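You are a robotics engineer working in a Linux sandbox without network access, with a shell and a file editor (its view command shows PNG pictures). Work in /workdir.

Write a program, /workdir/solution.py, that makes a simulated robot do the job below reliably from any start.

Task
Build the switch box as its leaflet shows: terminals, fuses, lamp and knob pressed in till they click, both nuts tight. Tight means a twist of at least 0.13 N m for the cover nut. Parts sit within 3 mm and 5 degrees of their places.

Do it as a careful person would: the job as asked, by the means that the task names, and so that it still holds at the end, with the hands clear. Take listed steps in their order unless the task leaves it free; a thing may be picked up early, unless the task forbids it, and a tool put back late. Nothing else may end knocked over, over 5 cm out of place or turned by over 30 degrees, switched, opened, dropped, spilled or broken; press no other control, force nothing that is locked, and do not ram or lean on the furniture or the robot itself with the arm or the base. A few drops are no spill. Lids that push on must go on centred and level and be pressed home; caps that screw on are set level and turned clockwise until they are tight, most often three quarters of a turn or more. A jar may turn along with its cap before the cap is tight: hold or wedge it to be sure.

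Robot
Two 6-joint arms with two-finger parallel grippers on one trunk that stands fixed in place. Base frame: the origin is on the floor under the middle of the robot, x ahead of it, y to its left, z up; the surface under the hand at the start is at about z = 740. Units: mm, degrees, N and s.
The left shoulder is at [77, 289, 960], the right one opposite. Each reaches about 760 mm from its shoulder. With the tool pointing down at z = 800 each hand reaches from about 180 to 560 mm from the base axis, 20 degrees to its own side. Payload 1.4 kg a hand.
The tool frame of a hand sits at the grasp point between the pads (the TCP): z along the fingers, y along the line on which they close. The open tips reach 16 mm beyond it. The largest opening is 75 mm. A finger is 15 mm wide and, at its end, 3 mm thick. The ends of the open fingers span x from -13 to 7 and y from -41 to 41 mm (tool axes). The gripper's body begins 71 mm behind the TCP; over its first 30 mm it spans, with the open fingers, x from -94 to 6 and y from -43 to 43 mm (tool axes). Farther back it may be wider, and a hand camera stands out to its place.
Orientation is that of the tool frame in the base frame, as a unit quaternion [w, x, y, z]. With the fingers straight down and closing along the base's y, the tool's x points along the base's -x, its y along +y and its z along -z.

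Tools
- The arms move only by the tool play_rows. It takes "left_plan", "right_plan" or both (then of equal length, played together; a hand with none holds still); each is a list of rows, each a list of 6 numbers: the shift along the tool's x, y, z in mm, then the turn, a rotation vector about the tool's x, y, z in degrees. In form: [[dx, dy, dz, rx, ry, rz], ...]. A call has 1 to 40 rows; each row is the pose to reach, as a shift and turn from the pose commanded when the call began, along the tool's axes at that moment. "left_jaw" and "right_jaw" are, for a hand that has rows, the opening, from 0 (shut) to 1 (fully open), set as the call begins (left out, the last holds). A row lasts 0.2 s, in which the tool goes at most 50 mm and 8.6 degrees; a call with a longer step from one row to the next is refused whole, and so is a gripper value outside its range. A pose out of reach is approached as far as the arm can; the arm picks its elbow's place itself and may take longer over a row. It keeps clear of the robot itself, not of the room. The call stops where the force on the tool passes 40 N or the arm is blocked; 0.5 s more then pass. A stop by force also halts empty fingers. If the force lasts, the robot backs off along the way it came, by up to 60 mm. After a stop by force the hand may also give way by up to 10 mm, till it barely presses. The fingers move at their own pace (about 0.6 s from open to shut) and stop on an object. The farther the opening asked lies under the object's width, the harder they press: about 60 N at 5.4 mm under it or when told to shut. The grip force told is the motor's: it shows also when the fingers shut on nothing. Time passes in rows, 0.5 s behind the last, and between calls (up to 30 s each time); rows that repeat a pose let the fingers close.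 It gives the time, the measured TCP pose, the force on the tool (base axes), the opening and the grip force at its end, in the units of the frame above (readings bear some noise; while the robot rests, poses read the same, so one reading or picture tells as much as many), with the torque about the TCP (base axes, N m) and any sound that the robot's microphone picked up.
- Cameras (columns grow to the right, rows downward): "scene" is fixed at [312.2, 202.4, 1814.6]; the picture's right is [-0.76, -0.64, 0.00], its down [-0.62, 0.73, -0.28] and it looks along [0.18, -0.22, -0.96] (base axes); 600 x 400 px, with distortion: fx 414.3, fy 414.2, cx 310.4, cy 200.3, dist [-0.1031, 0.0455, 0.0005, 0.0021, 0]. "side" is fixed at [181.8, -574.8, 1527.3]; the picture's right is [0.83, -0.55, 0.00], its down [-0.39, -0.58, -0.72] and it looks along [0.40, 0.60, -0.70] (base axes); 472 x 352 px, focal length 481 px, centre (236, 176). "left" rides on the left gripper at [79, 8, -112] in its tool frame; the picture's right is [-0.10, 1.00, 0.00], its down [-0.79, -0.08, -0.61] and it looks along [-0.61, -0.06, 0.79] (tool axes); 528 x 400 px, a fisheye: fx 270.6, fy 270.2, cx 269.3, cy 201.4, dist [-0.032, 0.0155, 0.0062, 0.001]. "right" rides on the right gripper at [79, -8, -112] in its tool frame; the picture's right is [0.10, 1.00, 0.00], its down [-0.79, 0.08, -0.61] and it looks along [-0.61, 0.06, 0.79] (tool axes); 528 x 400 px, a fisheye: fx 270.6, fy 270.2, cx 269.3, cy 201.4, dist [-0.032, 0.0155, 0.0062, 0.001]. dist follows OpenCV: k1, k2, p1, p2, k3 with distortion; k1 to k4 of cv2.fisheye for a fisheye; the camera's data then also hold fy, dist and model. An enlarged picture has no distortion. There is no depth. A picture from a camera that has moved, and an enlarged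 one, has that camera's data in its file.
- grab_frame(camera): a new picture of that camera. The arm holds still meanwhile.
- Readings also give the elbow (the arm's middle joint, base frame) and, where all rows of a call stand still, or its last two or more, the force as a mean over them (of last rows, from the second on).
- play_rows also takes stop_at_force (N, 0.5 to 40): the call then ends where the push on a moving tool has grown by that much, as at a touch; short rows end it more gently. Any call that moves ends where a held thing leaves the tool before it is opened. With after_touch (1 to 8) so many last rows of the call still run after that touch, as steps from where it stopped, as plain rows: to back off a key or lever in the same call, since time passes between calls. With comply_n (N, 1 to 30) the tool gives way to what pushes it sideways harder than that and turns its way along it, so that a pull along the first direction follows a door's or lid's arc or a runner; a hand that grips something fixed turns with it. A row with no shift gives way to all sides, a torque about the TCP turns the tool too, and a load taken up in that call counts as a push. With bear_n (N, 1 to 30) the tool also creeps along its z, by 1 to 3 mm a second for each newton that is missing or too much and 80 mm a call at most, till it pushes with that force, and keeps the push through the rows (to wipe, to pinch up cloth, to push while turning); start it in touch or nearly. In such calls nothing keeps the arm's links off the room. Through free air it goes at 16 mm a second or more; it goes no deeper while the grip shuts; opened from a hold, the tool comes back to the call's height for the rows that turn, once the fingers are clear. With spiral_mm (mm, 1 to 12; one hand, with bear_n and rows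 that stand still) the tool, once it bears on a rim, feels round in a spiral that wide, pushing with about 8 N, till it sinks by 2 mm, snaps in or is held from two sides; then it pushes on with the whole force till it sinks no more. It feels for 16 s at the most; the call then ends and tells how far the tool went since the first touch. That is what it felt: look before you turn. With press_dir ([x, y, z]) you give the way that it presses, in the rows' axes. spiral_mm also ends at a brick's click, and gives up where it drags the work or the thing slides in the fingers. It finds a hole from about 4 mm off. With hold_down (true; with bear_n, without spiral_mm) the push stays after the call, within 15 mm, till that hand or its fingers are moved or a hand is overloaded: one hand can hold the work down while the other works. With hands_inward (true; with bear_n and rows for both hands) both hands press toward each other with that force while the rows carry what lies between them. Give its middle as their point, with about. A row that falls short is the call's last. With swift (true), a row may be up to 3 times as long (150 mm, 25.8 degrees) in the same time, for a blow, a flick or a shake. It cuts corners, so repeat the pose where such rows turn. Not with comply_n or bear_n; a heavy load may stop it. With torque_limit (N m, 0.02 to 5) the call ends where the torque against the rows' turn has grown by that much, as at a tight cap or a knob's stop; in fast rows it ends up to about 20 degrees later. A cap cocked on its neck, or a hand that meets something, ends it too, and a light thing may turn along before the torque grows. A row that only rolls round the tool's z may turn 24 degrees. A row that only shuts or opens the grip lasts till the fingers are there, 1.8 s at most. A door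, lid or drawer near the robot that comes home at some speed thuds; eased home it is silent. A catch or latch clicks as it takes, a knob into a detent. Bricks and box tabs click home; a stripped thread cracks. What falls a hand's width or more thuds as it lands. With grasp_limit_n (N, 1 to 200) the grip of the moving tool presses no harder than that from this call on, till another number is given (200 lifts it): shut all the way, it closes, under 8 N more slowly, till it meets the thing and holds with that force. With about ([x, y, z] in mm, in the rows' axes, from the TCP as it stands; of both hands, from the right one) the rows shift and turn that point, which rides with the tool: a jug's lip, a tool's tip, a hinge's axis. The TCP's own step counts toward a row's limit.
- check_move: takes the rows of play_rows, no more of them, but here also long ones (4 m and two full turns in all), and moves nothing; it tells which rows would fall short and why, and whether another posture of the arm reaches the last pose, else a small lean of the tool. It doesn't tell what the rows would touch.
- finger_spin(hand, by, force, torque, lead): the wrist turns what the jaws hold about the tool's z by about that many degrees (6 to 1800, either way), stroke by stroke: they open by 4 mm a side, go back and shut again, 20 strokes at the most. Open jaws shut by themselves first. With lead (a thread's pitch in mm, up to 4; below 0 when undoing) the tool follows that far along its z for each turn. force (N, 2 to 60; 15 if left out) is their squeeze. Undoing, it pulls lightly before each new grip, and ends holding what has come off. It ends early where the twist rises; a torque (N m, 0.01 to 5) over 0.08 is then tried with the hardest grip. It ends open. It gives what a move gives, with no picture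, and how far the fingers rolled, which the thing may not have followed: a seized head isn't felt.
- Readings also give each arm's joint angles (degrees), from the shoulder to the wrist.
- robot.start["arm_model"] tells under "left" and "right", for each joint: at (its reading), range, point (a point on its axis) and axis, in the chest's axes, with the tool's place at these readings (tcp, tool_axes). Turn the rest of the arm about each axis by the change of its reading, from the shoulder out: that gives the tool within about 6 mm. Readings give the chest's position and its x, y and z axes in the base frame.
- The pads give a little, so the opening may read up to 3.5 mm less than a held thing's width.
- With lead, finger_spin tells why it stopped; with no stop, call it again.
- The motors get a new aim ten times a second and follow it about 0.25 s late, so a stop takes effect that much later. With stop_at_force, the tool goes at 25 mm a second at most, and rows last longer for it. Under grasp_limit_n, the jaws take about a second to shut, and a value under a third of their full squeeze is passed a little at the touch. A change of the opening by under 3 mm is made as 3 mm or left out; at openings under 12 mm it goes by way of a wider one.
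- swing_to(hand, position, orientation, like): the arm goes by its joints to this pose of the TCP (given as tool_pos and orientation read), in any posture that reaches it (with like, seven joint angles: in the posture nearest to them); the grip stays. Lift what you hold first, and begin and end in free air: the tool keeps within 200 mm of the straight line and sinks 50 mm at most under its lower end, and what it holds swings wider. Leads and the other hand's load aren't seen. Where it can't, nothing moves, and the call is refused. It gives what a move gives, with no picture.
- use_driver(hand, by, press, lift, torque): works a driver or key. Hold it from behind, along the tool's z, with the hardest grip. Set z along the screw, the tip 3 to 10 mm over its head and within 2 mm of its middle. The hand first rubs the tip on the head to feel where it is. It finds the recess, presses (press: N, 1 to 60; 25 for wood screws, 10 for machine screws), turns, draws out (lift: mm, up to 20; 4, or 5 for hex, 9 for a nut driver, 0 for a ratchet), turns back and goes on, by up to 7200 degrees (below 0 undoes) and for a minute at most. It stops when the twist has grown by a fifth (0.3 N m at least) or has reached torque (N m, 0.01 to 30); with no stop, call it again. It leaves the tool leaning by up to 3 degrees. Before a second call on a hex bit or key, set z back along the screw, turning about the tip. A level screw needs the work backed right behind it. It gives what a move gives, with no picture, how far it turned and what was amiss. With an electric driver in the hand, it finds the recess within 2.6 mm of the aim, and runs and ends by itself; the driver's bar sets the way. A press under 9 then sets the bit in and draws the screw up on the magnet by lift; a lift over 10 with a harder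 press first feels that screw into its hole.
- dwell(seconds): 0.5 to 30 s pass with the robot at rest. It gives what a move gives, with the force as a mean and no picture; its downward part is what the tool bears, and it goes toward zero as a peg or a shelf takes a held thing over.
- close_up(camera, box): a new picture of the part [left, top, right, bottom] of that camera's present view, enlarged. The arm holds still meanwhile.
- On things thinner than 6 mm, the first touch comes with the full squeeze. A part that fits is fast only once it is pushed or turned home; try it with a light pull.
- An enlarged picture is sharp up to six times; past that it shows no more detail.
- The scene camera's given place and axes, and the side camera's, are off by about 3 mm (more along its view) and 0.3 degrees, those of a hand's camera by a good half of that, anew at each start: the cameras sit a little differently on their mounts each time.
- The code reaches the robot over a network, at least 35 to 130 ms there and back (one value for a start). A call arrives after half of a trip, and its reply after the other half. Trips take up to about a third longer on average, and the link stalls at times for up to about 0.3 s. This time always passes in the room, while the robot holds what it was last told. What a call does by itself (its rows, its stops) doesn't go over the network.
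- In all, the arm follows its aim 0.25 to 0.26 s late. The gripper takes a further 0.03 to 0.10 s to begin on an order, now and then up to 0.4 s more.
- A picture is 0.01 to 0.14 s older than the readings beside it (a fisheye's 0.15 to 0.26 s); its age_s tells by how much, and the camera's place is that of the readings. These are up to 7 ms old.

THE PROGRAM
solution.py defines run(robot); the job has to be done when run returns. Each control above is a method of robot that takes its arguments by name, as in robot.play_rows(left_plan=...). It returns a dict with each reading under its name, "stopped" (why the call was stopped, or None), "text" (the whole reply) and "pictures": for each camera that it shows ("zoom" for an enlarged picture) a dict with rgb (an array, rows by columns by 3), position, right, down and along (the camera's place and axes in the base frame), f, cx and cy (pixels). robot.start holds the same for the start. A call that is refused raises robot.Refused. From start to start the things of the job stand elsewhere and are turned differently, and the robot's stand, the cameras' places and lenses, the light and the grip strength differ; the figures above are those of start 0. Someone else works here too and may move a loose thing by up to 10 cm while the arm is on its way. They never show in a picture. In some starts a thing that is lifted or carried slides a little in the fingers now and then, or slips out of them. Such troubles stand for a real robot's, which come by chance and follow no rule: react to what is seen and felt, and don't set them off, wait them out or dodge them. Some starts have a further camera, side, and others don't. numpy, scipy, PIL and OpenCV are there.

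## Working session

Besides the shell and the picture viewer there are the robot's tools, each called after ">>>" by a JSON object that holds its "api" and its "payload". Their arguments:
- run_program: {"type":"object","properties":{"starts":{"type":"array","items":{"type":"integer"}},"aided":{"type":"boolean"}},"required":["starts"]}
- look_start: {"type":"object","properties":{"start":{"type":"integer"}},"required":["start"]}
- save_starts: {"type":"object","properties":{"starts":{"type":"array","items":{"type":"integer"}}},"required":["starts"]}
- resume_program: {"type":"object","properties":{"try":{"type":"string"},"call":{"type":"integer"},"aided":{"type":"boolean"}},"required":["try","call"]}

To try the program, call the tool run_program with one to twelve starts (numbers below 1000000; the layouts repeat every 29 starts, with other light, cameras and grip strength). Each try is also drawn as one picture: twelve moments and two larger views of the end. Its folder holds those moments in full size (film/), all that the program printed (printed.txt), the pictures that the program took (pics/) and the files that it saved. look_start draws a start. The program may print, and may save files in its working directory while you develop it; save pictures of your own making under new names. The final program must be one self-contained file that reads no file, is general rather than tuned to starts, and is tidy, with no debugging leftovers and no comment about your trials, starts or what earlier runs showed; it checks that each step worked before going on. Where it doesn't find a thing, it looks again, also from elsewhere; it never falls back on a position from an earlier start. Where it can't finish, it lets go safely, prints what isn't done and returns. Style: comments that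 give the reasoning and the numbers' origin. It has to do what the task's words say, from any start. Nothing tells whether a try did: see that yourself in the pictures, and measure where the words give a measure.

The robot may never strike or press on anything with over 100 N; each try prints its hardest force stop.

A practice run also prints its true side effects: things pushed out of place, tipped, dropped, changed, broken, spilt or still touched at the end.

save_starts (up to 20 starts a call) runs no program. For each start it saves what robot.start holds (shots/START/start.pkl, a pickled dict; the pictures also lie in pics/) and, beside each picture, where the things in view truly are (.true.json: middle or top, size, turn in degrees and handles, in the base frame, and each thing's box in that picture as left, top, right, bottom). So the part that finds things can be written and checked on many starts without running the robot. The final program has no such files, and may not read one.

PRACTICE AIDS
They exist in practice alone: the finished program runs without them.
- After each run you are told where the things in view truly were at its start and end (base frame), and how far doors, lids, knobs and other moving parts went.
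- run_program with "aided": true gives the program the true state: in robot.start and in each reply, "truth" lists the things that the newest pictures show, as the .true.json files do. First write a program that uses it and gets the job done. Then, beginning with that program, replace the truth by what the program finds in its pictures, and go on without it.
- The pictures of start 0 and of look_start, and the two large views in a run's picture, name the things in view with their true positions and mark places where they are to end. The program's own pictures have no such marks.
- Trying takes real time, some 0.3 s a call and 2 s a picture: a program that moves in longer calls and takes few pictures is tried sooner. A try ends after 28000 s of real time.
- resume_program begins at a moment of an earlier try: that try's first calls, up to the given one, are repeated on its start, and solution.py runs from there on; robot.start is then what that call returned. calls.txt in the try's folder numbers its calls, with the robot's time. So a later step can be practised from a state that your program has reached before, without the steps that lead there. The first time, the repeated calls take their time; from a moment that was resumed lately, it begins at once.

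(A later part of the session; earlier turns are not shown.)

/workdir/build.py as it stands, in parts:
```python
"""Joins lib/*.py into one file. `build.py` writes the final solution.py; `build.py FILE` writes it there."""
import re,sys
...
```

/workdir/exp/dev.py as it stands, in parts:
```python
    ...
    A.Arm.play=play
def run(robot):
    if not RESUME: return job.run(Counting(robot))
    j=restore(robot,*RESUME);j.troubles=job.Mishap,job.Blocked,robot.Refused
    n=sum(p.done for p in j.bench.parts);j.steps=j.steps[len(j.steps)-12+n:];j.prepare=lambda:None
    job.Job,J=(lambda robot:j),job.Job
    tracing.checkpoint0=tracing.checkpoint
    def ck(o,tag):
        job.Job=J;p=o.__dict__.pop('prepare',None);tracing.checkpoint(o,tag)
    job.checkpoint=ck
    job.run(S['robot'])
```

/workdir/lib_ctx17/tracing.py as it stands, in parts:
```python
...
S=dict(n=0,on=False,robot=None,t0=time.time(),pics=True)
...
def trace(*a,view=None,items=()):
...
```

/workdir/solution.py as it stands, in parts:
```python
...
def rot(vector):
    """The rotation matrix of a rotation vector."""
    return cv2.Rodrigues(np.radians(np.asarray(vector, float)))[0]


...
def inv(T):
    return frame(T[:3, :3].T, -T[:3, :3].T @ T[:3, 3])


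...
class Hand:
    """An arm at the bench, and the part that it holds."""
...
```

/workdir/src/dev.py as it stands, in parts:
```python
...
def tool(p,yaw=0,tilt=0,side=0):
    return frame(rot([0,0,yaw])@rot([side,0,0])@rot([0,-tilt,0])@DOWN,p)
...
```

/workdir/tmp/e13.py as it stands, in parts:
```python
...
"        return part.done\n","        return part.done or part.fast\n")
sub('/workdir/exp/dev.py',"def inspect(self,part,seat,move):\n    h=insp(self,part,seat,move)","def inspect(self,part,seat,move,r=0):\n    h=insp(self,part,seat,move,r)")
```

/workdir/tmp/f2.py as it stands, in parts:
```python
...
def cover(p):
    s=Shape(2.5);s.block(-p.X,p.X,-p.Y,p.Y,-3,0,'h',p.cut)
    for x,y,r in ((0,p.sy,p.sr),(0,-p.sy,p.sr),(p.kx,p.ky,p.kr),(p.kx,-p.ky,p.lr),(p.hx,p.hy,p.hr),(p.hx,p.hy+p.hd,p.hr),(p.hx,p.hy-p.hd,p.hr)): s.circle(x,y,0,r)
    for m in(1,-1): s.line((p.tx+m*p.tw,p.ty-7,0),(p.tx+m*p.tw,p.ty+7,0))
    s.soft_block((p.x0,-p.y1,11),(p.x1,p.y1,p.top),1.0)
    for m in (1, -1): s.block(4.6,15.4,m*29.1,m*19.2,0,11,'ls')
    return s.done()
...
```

View /workdir/tmp/m2.png

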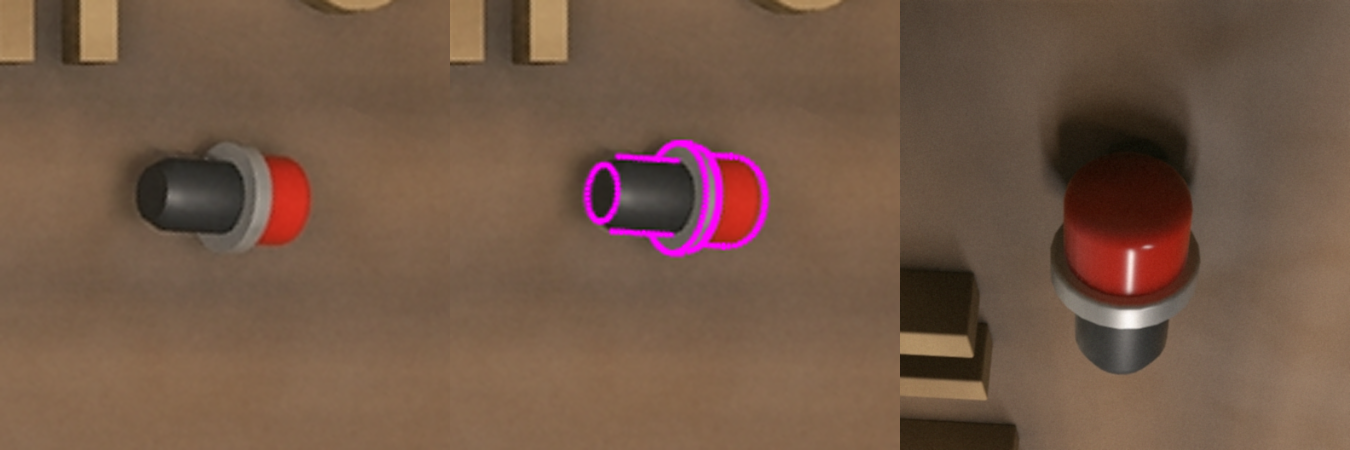

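```bash
cd /workdir && rm -rf snap && cp -r lib snap && python3 - <<'E'
s=open('exp/dev.py').read()
s=s.replace('def run(robot):','''cg=hands.Hand.check_grip
def check_grip(self):
    cg(self)
    if self.part.kind is hands.LAMP:
        e=hands.inv(self.bench.cover.T)@self.arm.tool()@self.grip
        t=S['robot'].truth;t=t if isinstance(t,list) else t['things']
        g={x['name']:x for x in t}
        if 'pilot lamp' in g and 'cover panel' in g:
            l,c=g['pilot lamp'],g['cover panel'];R=hands.rot(hands.Z*(c['yaw']+90))
            trace('LAMPTRUTH est',e[:3,3],'axis',np.degrees(e[:2,2]),'true',(np.array(l['centre'])-c['centre'])@R,'tilt',l['tilt'])
hands.Hand.check_grip=check_grip
def run(robot):''')
open('solution.py','w').write(s)
E
```

```text
(no output)
```

>>> {"api": "run_program", "payload": {"starts": [251], "aided": true}}

```text
start 251: the program ran to its end; ended at 1430 s after 676 calls; force stops 0; side effects: none; picture: runs/057_start251/film.png
truly, at the start (base frame, mm): cable grommet middle [465.0, 306.0, 765.0], turned 140.0 degrees; cable grommet middle [423.0, 7.0, 765.0], turned 14.0 degrees; cover panel middle [606.0, 295.0, 776.0], turned -90.0 degrees; grey terminal middle [602.0, -231.0, 759.0], turned 109.0 degrees; blue terminal middle [506.0, -172.0, 759.0], turned 24.0 degrees; green terminal middle [605.0, -82.0, 759.0], turned -16.0 degrees; fuse carrier middle [404.0, -161.0, 761.0], turned 165.0 degrees; cover nut middle [399.0, 337.0, 759.0], turned -19.0 degrees; fuse carrier middle [340.0, -166.0, 755.0], turned -180.0 degrees; cover nut middle [427.0, -102.0, 759.0], turned -84.0 degrees; pilot lamp middle [556.0, -225.0, 768.0], turned 90.0 degrees; fluted knob middle [488.0, -100.0, 760.0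], turned 90.0 degrees; switch box middle [521.0, 70.0, 781.0], turned -90.0 degrees; assembly board middle [521.0, 70.0, 752.0], turned -90.0 degrees
truly, at the end (base frame, mm): cable grommet middle [489.0, 164.0, 781.0], turned 91.0 degrees; cable grommet middle [491.0, -16.0, 781.0], turned -89.0 degrees; cover panel middle [519.0, 75.0, 806.0], turned -89.0 degrees; grey terminal middle [536.0, 125.0, 771.0], turned 91.0 degrees; blue terminal middle [536.0, 108.0, 771.0], turned -89.0 degrees; green terminal middle [536.0, 91.0, 771.0], turned 91.0 degrees; fuse carrier middle [536.0, 59.0, 774.0], turned -89.0 degrees; cover nut middle [519.0, 150.0, 803.0], turned 15.0 degrees; fuse carrier middle [537.0, 29.0, 774.0], turned -89.0 degrees; cover nut middle [521.0, -2.0, 803.0], turned -171.0 degrees; pilot lamp middle [484.0, 35.0, 796.0], turned 24.0 degrees; fluted knob middle [484.0, 114.0, 804.0], turned 90.0 degrees; ear defenders middle [100.0, -800.0, 1001.0], turned 170.0 degrees; safety goggles middle [-100.0, -700.0, 997.0], turned -170.0 degrees; top tool cabinet drawer middle [-100.0, -667.0, 872.0], slid to 0.0 (shut 0.0, open 375.0); folded work shirt middle [489.0, 596.0, 769.0], turned -89.0 degrees
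truly, parts that move: top tool cabinet drawer slides from 0 (shut) to 375 (open) mm: 0 at the start, 0 to 0 on the way, 0 at the end
The switch box is built.
```

```bash
cd /workdir && cp good/v4.py solution.py; f=$(ls -d runs/057*)/trace.txt; n=$(grep -n "PLAN pilot" $f | head -1 | cut -d: -f1); tail -n +$n $f | grep -v -e " play " -e " lead " -e settle -e trim | cut -c1-170 | head -50; grep -h "PLAN pilot" runs/04[3-6]*/trace.txt | sed 's/.*\[.\([rl] \)/\1/' | cut -d' ' -f1,4 | sort | uniq -c
```

```text
[647 1649s] PLAN pilot lamp 1.21 ['r w18 d4.0 CD25>CD25 (0.0,0.1)'] 
[651 1658s] refit pilot lamp 161 0.77 0.32 [ 551.74 -221.61  768.58] [0.35 1.32 0.58] [0.03 0.16 0.  ] [41.11 41.75 41.77 41.75 -5.14  0.78  1.38  2.03]  #129
[653 1661s] at grasp [-0.68  0.18  0.57 -0.02  0.21 -0.04] 
[654 1663s] shut 16.00 50.10 
[655 1666s] comes up [-0.25  0.11  0.46  0.05  0.08 -0.06] [ 3.5  0.1 -1.6] 
[658 1675s] grip pilot lamp 16.00 104 0.81 2.52 [-1.79  0.21  2.15  0.4  -1.7  -0.2 ]  #130
[658 1675s] LAMPTRUTH est [-33.45 -41.7   51.86] axis [-2.14 -0.19] true [-34.73 -41.4   44.  ] tilt 2 
[659 1677s] learn right 1 302 0.97 5.97 [-0.35 -0.53 -1.28 -0.12  0.08  0.11]  #131
[659 1677s] box [-1.87  4.64 -0.    0.    0.    0.53] 
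[661 1680s] learn right 1 245 0.97 7.91 [ 0.66 -0.5   0.87  0.04 -0.05 -0.06]  #132
[661 1680s] box [-1.64  4.5  -0.    0.    0.    0.51] 
[662 1682s] grip pilot lamp 16.00 104 0.83 0.03 [-0.16 -0.03  0.38  0.03 -0.07 -0.01]  #133
[662 1682s] LAMPTRUTH est [-36.63 -38.74  18.84] axis [-0.23 -0.17] true [-38.67 -38.33  10.  ] tilt 0 
[664 1686s] landed [0. 0. 0.] [ -0.83  -0.14 -11.39   0.27   0.36   0.9 ] [-2. -1.  1.] [ 39.65  55.17  57.87  45.98  -8.98 -21.3 ] 
[665 1690s] slid [-0.5  -1.43 -4.   -0.07  0.39  0.13] [-0.1  1.1  1.1] 
[666 1694s] press 8 [ 0.79 -0.95  1.95  0.14 -0.07 -0.02] [-1.5 -1.3  9.6] [] 
[667 1697s] press 8 [ 0.72 -1.    2.04  0.14 -0.07 -0.02] [-3.8 -2.   9.1] [] 
[668 1701s] press 14 [ 0.5  -1.17  2.01  0.09 -0.02 -0.02] [ 0.4  0.3 11.8] [] 
[669 1705s] press 20 [ 0.34 -1.41  2.2   0.07 -0.02 -0.03] [-3.8 -2.4  9.9] [] 
[670 1711s] press 25 [ 0.72 -1.05  3.06  0.1  -0.05 -0.03] [-2.9 -1.9 10. ] ['heard: snap'] 
[674 1718s] learn right 3 295 0.98 0.34 [-0.75  0.71  0.08  0.   -0.02  0.17]  #134
[674 1718s] box [-2.37  5.16 -0.    0.    0.    0.67] 
[675 1719s] refit pilot lamp 121 0.73 2.45 [478.02  37.99 796.08] [-0.05  0.4  -0.72] [-0.48  0.22  0.  ] [ 27.36  27.36  27.36  27.36 -15.9   21.76  21.76  21.76]  #135
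[675 1719s] INSPECT pilot lamp [ 0.4  -0.06 -0.72  0.34  0.4   0.  ] 0.73 
[675 1719s]    truth [([484.0, 35.0, 796.0], [780.0, 812.0], 24.0, 0), ([520.0, 74.0, 781.0], [752.0, 810.0], -89.0, 0)] 
      3 r BD0>BD0
      2 r BD10>BD10
      3 r BD25>BD25
      4 r BD5>BD5
      3 r CD0>CD0
      1 r CD25>CD25
      1 r CD27>CD30
      4 r CD30>CD30
      1 r CD35>CD35
```

```bash
cd /workdir && ls && ls good && cmp solution.py good/v4.py && echo same && wc -l lib/*.py
```

```text
build.py
exp
good
lib
lib_ctx10
lib_ctx11
lib_ctx12
lib_ctx13
lib_ctx14
lib_ctx15
lib_ctx16_rummage
lib_ctx17
lib_ctx4
lib_ctx5
lib_ctx7
lib_ctx9
pics
runs
shots
snap
solution.py
src
start0
tmp
trace.txt
lib_v1
v1.py
v2.py
v3.py
v4.py
same
   280 lib/arm.py
    46 lib/devtools.py
   217 lib/finding.py
   182 lib/geometry.py
   569 lib/hands.py
   225 lib/job.py
   219 lib/models.py
   136 lib/shapes.py
   417 lib/things.py
    55 lib/tracing.py
   215 lib/vision.py
  2561 total
```

```bash
cd /workdir && cat lib/things.py
```

```text
from arm import *

# ----------------------------------------------------------------------------------------------------
# The parts and the bench
# ----------------------------------------------------------------------------------------------------

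UPRIGHT, ON_SIDE, ON_END, UPSIDE_DOWN, ON_COLLAR = (turn(v) for v in (0 * X, 90 * X, 90 * Y, 180 * X, 53 * X))
BOARD_TOP = 752.0       # the table's height, as the task gives it, and the board's thickness


class Kind:
    """A kind of part: its shape, the ways it lies, those it may be laid down in, and how it can be gripped.

    A grip is the line on which the fingers close, the point between them, the part's width there and, if not all will
    do, the fingers' leans round that line. The first `seating` grips leave the fingers room at the part's seat."""

    def __init__(self, name, shape, lies, rests, grips, seating, likeness, weight=0.0):
        self.name, self.shape, self.weight = name, shape, weight
        self.lies, self.rests = ([shift(-Z * apply(T, shape.corners)[:, 2].min()) @ T for T in ways]
                                 for ways in (lies, rests))
        self.twins = np.array([turn(Z * 360 * k / likeness) for k in range(likeness)])     # turns that don't show
        self.round = likeness > 2
        self.radius = norm(shape.corners).max()
        self.foot, self.crown = shape.low[2] * Z, np.r_[grips[0][1][:2], shape.high[2]]
        grasps = []
        for k, (line, point, width, *leans) in enumerate(grips):
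            closings = (line, -line) if line[2] or likeness == 1 else (line,)
            for lean, depth, closing in itertools.product(leans or range(0, 360, 5), (1.5, 4, 7, 10), closings):
                along = rot(line * lean) @ (X if line[2] else -Z)
                G = frame(np.c_[np.cross(closing, along), closing, along], point + (depth - TIP) * along)
                if shape.distance(apply(G, SKIN + SKIN_OPENING * width)).min() > 0:
                    grasps.append((G, width, depth, k < seating))
        self.grasps, self.widths, self.depths, self.seats_by = (np.array(v) for v in zip(*grasps))

    def up(self, T):
        """The direction of the part at T that would be straight up in the lie that it is nearest to."""
        ups = np.vstack([(T @ self.twins)[:, :3, :3] @ lie[2, :3] for lie in (UPRIGHT, *self.lies)])
        return ups[ups[:, 2].argmax()]

    def nearest_twin(self, T, like):
        """The pose that looks the same as T and is turned least from `like`."""
        if self.round:
            side = inv(T) @ like
            return T @ turn(Z * np.degrees(np.arctan2(side[1, 0] - side[0, 1], side[0, 0] + side[1, 1])))
        return min(T @ self.twins, key=lambda twin: norm(rvec(inv(like) @ twin)))


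EVERY_WAY = (ON_SIDE, UPRIGHT, UPSIDE_DOWN, ON_END)
# Leaning fingers keep off the next terminal on the rail only if they grip high and off the middle.
TERMINAL = Kind('terminal', terminal_shape(), EVERY_WAY, (UPRIGHT, ON_SIDE),
                [(X, 3 * Z, 40), (X, 8 * Z, 40), (X, 10 * Z - 4 * Y, 40, *range(-55, -15, 5)), (Y, 4 * Z, 14), (Z, 3 * Z, 22)], 3, 2)
FUSE = Kind('fuse', fuse_shape(), (ON_SIDE, UPSIDE_DOWN, ON_END), (ON_SIDE, ON_END),
            [(X, 5 * Z, 42), (Y, 6 * Z, 18), (Z, 5 * Z, 18)], 2, 2)
GROMMET = Kind('grommet', grommet_shape(), (UPRIGHT, ON_SIDE, UPSIDE_DOWN, ON_END), (UPRIGHT, ON_SIDE),
               [(Y, 4 * Z, 13), (X, 0 * Z, 28), (Z, 0 * Z, 25)], 1, 2)
NUT = Kind('nut', nut_shape(), (UPRIGHT, UPSIDE_DOWN, ON_SIDE, ON_COLLAR), (UPRIGHT, UPSIDE_DOWN, ON_SIDE),
           [(X, 2.5 * Z, 21.4)], 1, 24)
KNOB = Kind('knob', knob_shape(), (UPRIGHT, UPSIDE_DOWN, ON_SIDE), (UPRIGHT, UPSIDE_DOWN, ON_SIDE),
            [(X, 0 * Z, 27.4)], 1, 24)
# A fallen lamp lies on its bezel, and tips onto its dome or its stem.
LAMP = Kind('lamp', lamp_shape(), (UPRIGHT, turn(102 * X), ON_SIDE, turn(76 * X)), (UPRIGHT,), [(X, 10 * Z, 17.5)], 1, 24)
COVER = Kind('cover', cover_shape(), (UPRIGHT,), (), [(Y, np.array([10, 0, 15.0]), 60)], 1, 1, 2.1)


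class Part:
    """A part and its pose (None while that is unknown).

    It is `seated` once it has entered its seat, `fast` once it has clicked or is tight, and `done` once it is seen home."""

    def __init__(self, name, kind, tone, T=None):
        self.name, self.kind, self.tone, self.T = name, kind, tone, T
        self.seated = self.fast = self.done = False
        # How often the fingers have missed it since they last moved it, have shoved it, and have met a stop with it.
        self.misses = self.shoves = self.stops = 0


class Seat:
    """Where a part belongs, in the box's frame, and how it gets there.

    It is lined up `gap` mm over its first touch, which is `entry` mm over the seat, to `within` (see Arm.settle);
    if it has play only one way, it is `tight` across that. It then slides freely down to `loose` mm over the seat,
    and is made fast by a 'click', by its 'thread' or by a light 'push'."""

    def __init__(self, p, fastening, entry, loose, tight=None, within=(0.6, 2.5, 1.2, 1.2), gap=4.0):
        self.T, self.fastening, self.entry, self.loose = shift(p), fastening, entry, loose
        self.tight, self.within, self.gap = tight, within, gap


class Bench:
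    """Where everything is. The box stands loose on the board, and is in `doubt` by some mm after a touch."""

    def __init__(self, parts, board=None, box=None):
        self.parts, self.board, self.box, self.doubt = parts, board, box, 0.3
        self.ghosts = []        # kinds and places of parts that the scene camera is not to be believed about
        self.cover = next(part for part in parts if part.kind is COVER)

    def at(self, x, y, z):
        return self.board @ shift((x, y, z))

    def landmark(self):
        """The shape that tells best where the box is, and its pose."""
        return (COVER.shape, self.cover.T) if self.cover.seated else (BOX, self.box)

    def move_box(self, old, new):
        """Moves the box, with all that is in it, on the level as a landmark has moved."""
        change = shift((new - old)[:3, 3] * [1, 1, 0]) @ turn(Z * rvec(new @ inv(old))[2], old[:3, 3])
        self.box, self.doubt = change @ self.box, 0.3
        for part in self.parts:
            if part.seated:
                part.T = change @ part.T

    def vacant(self, spot):
        return all(norm(spot - part.T[:3, 3]) > 9 for part in self.parts if part.T is not None)

    def solids(self, but=None):
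        """The things that must not be touched and those that had better not be, as shapes with their poses."""
        # Where a part has come to lie well off the board's end, the table is evidently free.
        strayed = but is not None and but.T is not None and abs((but.T - self.board)[:3, 3] @ self.board[:3, 1]) > BOARD_HALF[1] + 45
        fixed, loose = [(BOX, self.box), (FIXTURES, self.board)], [(BEHIND_BOARD if strayed else SURROUNDINGS, self.board)]
        for part in self.parts:
            if part is not but and part.T is not None:
                (fixed if part.seated or part.kind is COVER else loose).append((part.kind.shape, part.T))
        return fixed, loose

    def floor(self, points, but=None):
        """The height of the fixed things under each point."""
        fixed = [(GROUND, self.board)] + self.solids(but)[0]
        return np.max([shape.top(apply(inv(T), points)) + T[2, 3] for shape, T in fixed], axis=0)

    def clearance(self, points, but=None, doubt=0.0):
        """How far points, each in `doubt` by so many mm, keep from the ground, fixed things and loose ones."""
        doubt = doubt + np.zeros(len(points))
        gaps = []
        for group in ([(GROUND, self.board)], *self.solids(but)):
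            gap = 25.0
            for shape, T in group:
                local = (points - T[:3, 3]) @ T[:3, :3]
                near = ((local > shape.low - gap) & (local < shape.high + gap)).all(axis=1)
                if near.any():
                    gap = min(gap, (shape.distance(local[near]) - doubt[near]).min())
            gaps.append(gap)
        return gaps

    def gripper_clearance(self, T, openings, but=None):
        """The same for the gripper at T. A degree's error in its lean puts its far ends in doubt."""
        points = np.vstack([apply(T, SKIN + SKIN_OPENING * opening) for opening in openings])
        low = points[:, 2] < self.box[2, 3] + 110
        return self.clearance(points[low], but, np.tile(0.017 * norm(SKIN - TIP * Z), len(openings))[low])

    def free_spots(self, part, count=12):
        """Places on the board with room to lay a part down, well apart; roomy ones near the robot come first."""
        ring = np.array([(0, 0, 10), *[rot(Z * a) @ (r, 0, 10) for a in range(0, 360, 30) for r in (12, 25)]])
        grid = np.array(list(itertools.product(range(-130, 120, 20), range(-290, 291, 20), [0])))
        points = apply(self.board, (grid[:, None] + ring).reshape(-1, 3))
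        room = np.full(len(points), 40.0)
        for shape, T in sum(self.solids(part), []):
            local = apply(inv(T), points)
            near = ((local > shape.low - 40) & (local < shape.high + 40)).all(axis=1)
            room[near] = np.minimum(room[near], shape.distance(local[near]))
        room = room.reshape(len(grid), -1).min(axis=1)
        worth, spots = np.where(room > 10, 100 + room - 0.15 * grid[:, 0], 0), []
        while len(spots) < count and worth.max() > 0:
            spots.append(grid[worth.argmax()])
            worth[norm(grid - spots[-1]) < 65] = 0
        return [self.at(*spot) for spot in spots]

    def stands(self, kind):
        """The poses in which the board's fixtures hold this kind of part."""
        if kind is FUSE:
            return [self.at(x, y, NEST_TOP + 4) for x, y in NESTS]
        return [self.at(*LAMP_RING, 16)] if kind is LAMP else []

    def free_nests(self, part):
        nests = self.stands(FUSE) if part.kind is FUSE else []
        return [T for T in nests if self.clearance(apply(T, FUSE.shape.skin), part)[2] > 5]


# ----------------------------------------------------------------------------------------------------
# Planning: which hand takes a part how, and where it is laid down to be taken anew
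# ----------------------------------------------------------------------------------------------------

LIFT = 55.0             # takes a part's foot from the box's floor over its rim
PICK_ROOM, RELEASE_ROOM = (14.0, 7.0), (14.0, 9.0, 5.0)     # how much wider than a part the fingers come, and leave
SHOVE_OPENING = 12.0    # no part passes between the fingers
TIP_EDGE = np.array([FINGER_FRONT, 0, TIP])     # where shut fingers that lean outward touch first
LAST_RESORT = 20.0      # a cost above that of any other chain of moves


class Move:
    """A part is taken at `start` and put at `end`.

    The tool is at `grasp` in the part's frame, and its fingers come `room` mm wider than the part."""

    def __init__(self, arm, part, index, start, end, room, last):
        self.arm, self.part, self.index, self.start, self.end = arm, part, index, start, end
        self.grasp, self.width, self.room, self.last = part.kind.grasps[index], part.kind.widths[index], room, last
        self.nested = part.kind is FUSE and end[2, 2] > 0.9 and not last


def shortfall(value, enough, least):
    """A cost that grows from 0 where a value is `enough` to 1 at its `least`, and bars anything below."""
    return np.where(value < least, np.inf, np.clip((enough - value) / (enough - least), 0, 1) ** 2)


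class Place:
    """A place where a part may lie: the `poses` that look alike there, and the `costs` of holding it in them."""

    def __init__(self, poses, costs, rooms, toll, rise):
        self.poses, self.costs, self.rooms, self.toll, self.rise = poses, costs, rooms, toll, rise
        self.checked = np.zeros(costs.shape[2], bool)       # the grasps whose collisions are in the costs


class Planner:
    """Finds the cheapest chain of moves that takes a part to its seat.

    A move costs 1, and more with little room for the joints or the gripper. Reach is worked out for every
    place and grasp at once; collisions, which take longer, only for the places that a best chain uses."""

    def __init__(self, bench, arms, part):
        self.bench, self.arms, self.part, self.kind, self.lows = bench, arms, part, part.kind, {}

    def place(self, T, floor, rooms, toll=np.inf, rise=0.0):
        """A place with its costs by arm, pose and grasp, as if nothing but a level floor were in the way."""
        kind, poses = self.kind, T @ self.kind.twins
        tools = poses[:, None] @ kind.grasps
        key = (poses[:, 2] - [0, 0, 0, floor]).round(2).tobytes()
        if key not in self.lows:
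            up = tools[..., 2, :3]
            self.lows[key] = (up @ SKIN_HULL.T).min(axis=-1) + tools[..., 2, 3] - floor - np.abs(up[..., 1]) * kind.widths / 2
        open_to = (self.lows[key] > 0) & (tools[..., 2, 2] < -0.35)
        costs = np.full((len(self.arms), *open_to.shape), np.inf, np.float32)
        for cost, arm in zip(costs, self.arms):
            room = arm.room(shift(Z * rise) @ tools[open_to])
            cost[open_to] = 0.8 * shortfall(room, 9, 1.5) + 0.1 * (1 + tools[open_to][:, 2, 2])
        return Place(poses, costs, rooms, toll, rise)

    def crowd_cost(self, place, pose, g):
        """The cost of the gripper's nearness to other things, with the best of the place's openings."""
        T, width, options = place.poses[pose] @ self.kind.grasps[g], self.kind.widths[g], []
        for k, room in enumerate(place.rooms):
            opening = min(width + room, FULL_OPENING)
            ground, fixed, loose = self.bench.gripper_clearance(T, [opening, width], self.part)
            # To graze a fixed thing is worse than three moves more, and to jostle a loose one is the last resort.
            options.append((0.3 * shortfall(ground, 3, 0.3) + 3 * shortfall(fixed, 5, -3) + 3 * (fixed < 0.3)
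                            + 15 * shortfall(loose, 4, -15) + LAST_RESORT * (loose < -2) + 0.3 * k, room))
            if options[0][0] < 0.3:
                break
        cost, room = min(options)
        # A finger can slide closely past a neighbour only once the seat guides the part.
        if place.rise and fixed < 1.5:
            cost += 3 * (self.bench.gripper_clearance(shift(Z * 0.8 * place.rise) @ T, [width], self.part)[1] < 1.5)
        return cost, room

    def add_crowding(self, place, wanted):
        """Adds the collisions' costs for each wanted grasp's most promising poses, and bars its others."""
        costs = place.costs
        for g in np.flatnonzero(wanted & ~place.checked & np.isfinite(costs).any(axis=(0, 1))):
            best = np.full(len(self.arms), np.inf)
            for rank, pose in enumerate(np.argsort(costs[:, :, g].min(axis=0))):
                if rank < 30 and (costs[:, pose, g] < best - 0.03).any():
                    costs[:, pose, g] += self.crowd_cost(place, pose, g)[0]
                    best = np.minimum(best, costs[:, pose, g])
                else:
                    costs[:, pose, g] = np.inf
        place.checked |= wanted

    def stops(self):
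        """The poses in which the part can be laid down on the way, each with a toll for how shaky it is."""
        kind, yaws = self.kind, [turn(Z * a) for a in range(0, 360, 30)]
        stops = [(T, 0.2) for T in self.bench.free_nests(self.part)]
        # A part that has fallen awkwardly may have to be turned on the level before a hand can tip it over.
        now = max(kind.lies, key=lambda lie: ((self.part.T @ kind.twins)[:, 2, :3] @ lie[2, :3]).max())
        rests = kind.rests + [now] * (kind is not COVER and not any(np.allclose(now, rest) for rest in kind.rests))
        for spot, rest in itertools.product(self.bench.free_spots(self.part), rests):
            level = abs(rest[2, 2]) > 0.9
            stops += [(spot @ yaw @ rest, 0.1 if rest[2, 3] < 15 else 0.6)
                      for yaw in (yaws if not level else yaws[:1] if kind.round else yaws[:6])]
        return stops

    def goal(self, seat):
        """The seat as a place. Upright fingers press best, the camera should see the part, and a nut needs long strokes."""
        kind, T = self.kind, self.bench.box @ seat.T
        place = self.place(T, self.bench.box[2, 3], RELEASE_ROOM[-1:], rise=seat.entry)
        place.costs += np.where(kind.seats_by, 0.5 * (1 + kind.grasps[:, 2, 2]), np.inf)
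        eyes = (inv(self.bench.box) @ place.poses[:, None] @ kind.grasps @ self.arms[0].mount)[..., :3, 3] + Z * seat.entry
        place.costs += 0.7 * BOX.hides(eyes.reshape(-1, 3), apply(seat.T, Z * seat.entry)).reshape(eyes.shape[:2])
        if seat.tight is not None:      # a picture errs most along the line of sight, so that should run across the tight way
            place.costs += 5 * shortfall(90 - np.abs(90 - angle(eyes - apply(seat.T, Z * seat.entry), seat.tight)), 22, 0)
        for cost, arm in zip(place.costs, self.arms) if seat.fastening == 'thread' else ():
            start, span = strokes(arm, T, kind.grasps)
            middles = shift(Z * seat.entry) @ T @ np.array([turn(Z * yaw) for yaw in start - span / 2]) @ kind.grasps
            # A hand that leans by over 47 degrees sweeps round below the box's rim.
            cost += shortfall(span, 200, 60) + shortfall(arm.room(middles), 9, 1.5) + np.where(kind.grasps[:, 2, 2] > -0.68, np.inf, 0)
        return place

    def plan(self, seat, avoid):
        """The cost and the chain of moves to the seat, if any. Holds (arm, grasp) to `avoid` are those that have failed."""
        kind, top = self.kind, self.bench.box[2, 3]
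        fees = np.tile(1 + 0.25 * shortfall(kind.depths, 9, 0), (len(self.arms), 1))
        for arm, g in avoid:
            fees[self.arms.index(arm)] += 0.6 * self.like(g) * (kind.widths == kind.widths[g])
        places = [self.place(self.part.T, top - BOARD, PICK_ROOM), self.goal(seat)]
        cost, chain = self.search(places, fees.ravel())
        if cost > 2.3:          # two moves cost at least that
            places += [self.place(T, top, PICK_ROOM[:1], toll) for T, toll in self.stops()]
            cost, chain = self.search(places, fees.ravel())
        return cost, [self.move(places[a], hold, places[b], b == 1) for a, hold, b in chain]

    def like(self, g):
        """Which grasps come from about the same side as this one."""
        return norm(self.kind.grasps[:, :3, 2] - self.kind.grasps[g, :3, 2]) < 0.2

    def search(self, places, fees):
        """The cheapest chain whose collisions have all been looked into, and its cost."""
        table = np.array([place.costs.min(axis=1).ravel() for place in places])
        while True:
            cost, chain = self.cheapest(table, fees, np.array([place.toll for place in places]))
            used = [(p, hold % len(self.kind.grasps)) for a, hold, b in chain for p in (a, b)]
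            if all(places[p].checked[g] for p, g in used):
                return cost, chain
            for p, g in used:
                if not places[p].checked[g]:
                    self.add_crowding(places[p], self.like(g))
                    table[p] = places[p].costs.min(axis=1).ravel()

    @staticmethod
    def cheapest(table, fees, tolls):
        """Links (place, hold, place) from place 0 to place 1, given each place's cost for each hold."""
        holds, stages, best = table[0] + fees, [], (np.inf, [])
        for length in range(1, 6):
            ends = holds + table[1]
            if ends.min() < best[0]:
                chain, hold, place = [], ends.argmin(), 1
                for came_from, brought_by in reversed(stages):
                    chain.insert(0, (came_from[hold], hold, place))
                    place = came_from[hold]
                    hold = brought_by[place]
                best = ends.min(), [(0, hold, place)] + chain
            if best[0] < length + 1.1:
                break
            laid = table + holds.astype(np.float32)
            taken = table + (laid.min(axis=1) + tolls).astype(np.float32)[:, None]
            stages.append((taken.argmin(axis=0), laid.argmin(axis=1)))
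            holds = taken.min(axis=0) + fees
        return best

    def move(self, source, hold, goal, last):
        side, g = divmod(hold, len(self.kind.grasps))
        start, end = (place.costs[side, :, g].argmin() for place in (source, goal))
        room = self.crowd_cost(source, start, g)[1]
        move = Move(self.arms[side], self.part, g, source.poses[start], goal.poses[end], room, last)
        move.costs = (source.costs[side, :, g].min(), goal.costs[side, :, g].min())
        return move


def best_shove(bench, arms, part):
    """How to shove a part that is hard to get at into the open and toward the robot.

    Returns the arm and the tool's first and last pose, or None."""
    shape, middle = part.kind.shape, part.T[:3, 3]
    skin, fingers = apply(part.T, shape.skin), SKIN + SKIN_OPENING * SHOVE_OPENING
    least = np.minimum(bench.clearance(skin, part), 4) - 1.5
    bases, ways = np.array([BASE[arm.hand] for arm in arms]), []
    for way in (rot(Z * a) @ X for a in range(0, 360, 15)):
        for length in range(10, 91, 10):
            gaps = bench.clearance(skin + way * length, part)
            # The part has to slide on as it lies, and not tumble off the board.
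            if (gaps < least).any() or gaps[0] > least[0] + 3:
                break
            nearer = norm(middle - bases).min() - norm(middle + way * length - bases).min()
            ways += [(min(nearer, 55) + min(gaps[1:]) + 0.1 * length, length, way)] if length >= 30 else []
    for _, length, way in sorted(ways, key=lambda option: -option[0])[:30]:
        options = []
        for arm, lean, yaw in itertools.product(arms, (15, 30, 38, 45), range(-90, 91, 30)):
            R = pointing((0, 0, 0), heading(middle - BASE[arm.hand]), lean) @ turn(Z * yaw)
            low = apply(R, fingers)[:, 2].min()
            T = shift(np.r_[middle[:2], max(skin[:, 2].min() + 4, middle[2] - 4) - low] - apply(R, TIP * Z) * [1, 1, 0]) @ R
            for back in range(16, 61, 4) if arm.room(T) > 1.5 else ():
                start, end = shift(-way * back) @ T, shift(way * (length - back + 8)) @ T
                if shape.distance(apply(inv(part.T) @ start, fingers)).min() > 5:
                    gaps = np.min([bench.gripper_clearance(between(start, end, share), [SHOVE_OPENING], part)
                                   for share in np.linspace(0, 1, 5)], axis=0)
                    # Fingers that go abreast keep the part from turning aside.
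                    options.append((shortfall(min(arm.room(start), arm.room(end)), 9, 1.5) + shortfall(min(gaps), 5, 0.5)
                                    + abs(R[:3, 1] @ way), arm, start, end))
                    break
        best = min(options, key=lambda option: option[0], default=[np.inf])
        if best[0] < np.inf:
            return best[1:]
    return None


def best_push(bench, arms, part):
    """The arm, and the pose of its tool, in which the shut fingers press on a seated part with the least give."""
    crown, options = apply(part.T, part.kind.crown), []
    for arm, lean, yaw in itertools.product(arms, range(5, 56, 5), range(-60, 61, 20)):
        R = pointing((0, 0, 0), heading(crown - BASE[arm.hand]) + yaw, lean)
        T = shift(crown - apply(R, TIP_EDGE)) @ R
        if arm.room(T) > 1.5:
            q = arm.joints(T)
            give = norm(jacobian(arm.hand, q, TIP_EDGE)[:3] @ arm.loading(-Z, TIP_EDGE, q=q))      # 4 to 8 mm for each N
            crowding = 3 * shortfall(min(bench.gripper_clearance(T, [0], part)), 6, -1)
            options.append((give / 3 + shortfall(arm.room(T), 9, 1.5) + crowding, arm, T))
    best = min(options, key=lambda option: option[0], default=[np.inf])
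    return best[1:] if best[0] < np.inf else None


def strokes(arm, seat, grasps):
    """For each grasp of a nut on its stud, the longest clockwise stroke that the arm can follow: start, degrees."""
    yaws = np.arange(180, -180, -6)
    T = (seat @ np.array([turn(Z * yaw) for yaw in yaws]))[:, None] @ grasps
    follows = arm.room(T) > 4
    run, longest, last = np.zeros((3, len(grasps)))
    for k in range(2 * len(yaws)):
        run = (run + 1) * follows[k % len(yaws)]
        last, longest = np.where(run > longest, k, last), np.maximum(run, longest)
    return 180 - 6 * (last - longest + 1), 6 * (longest - 1)
```

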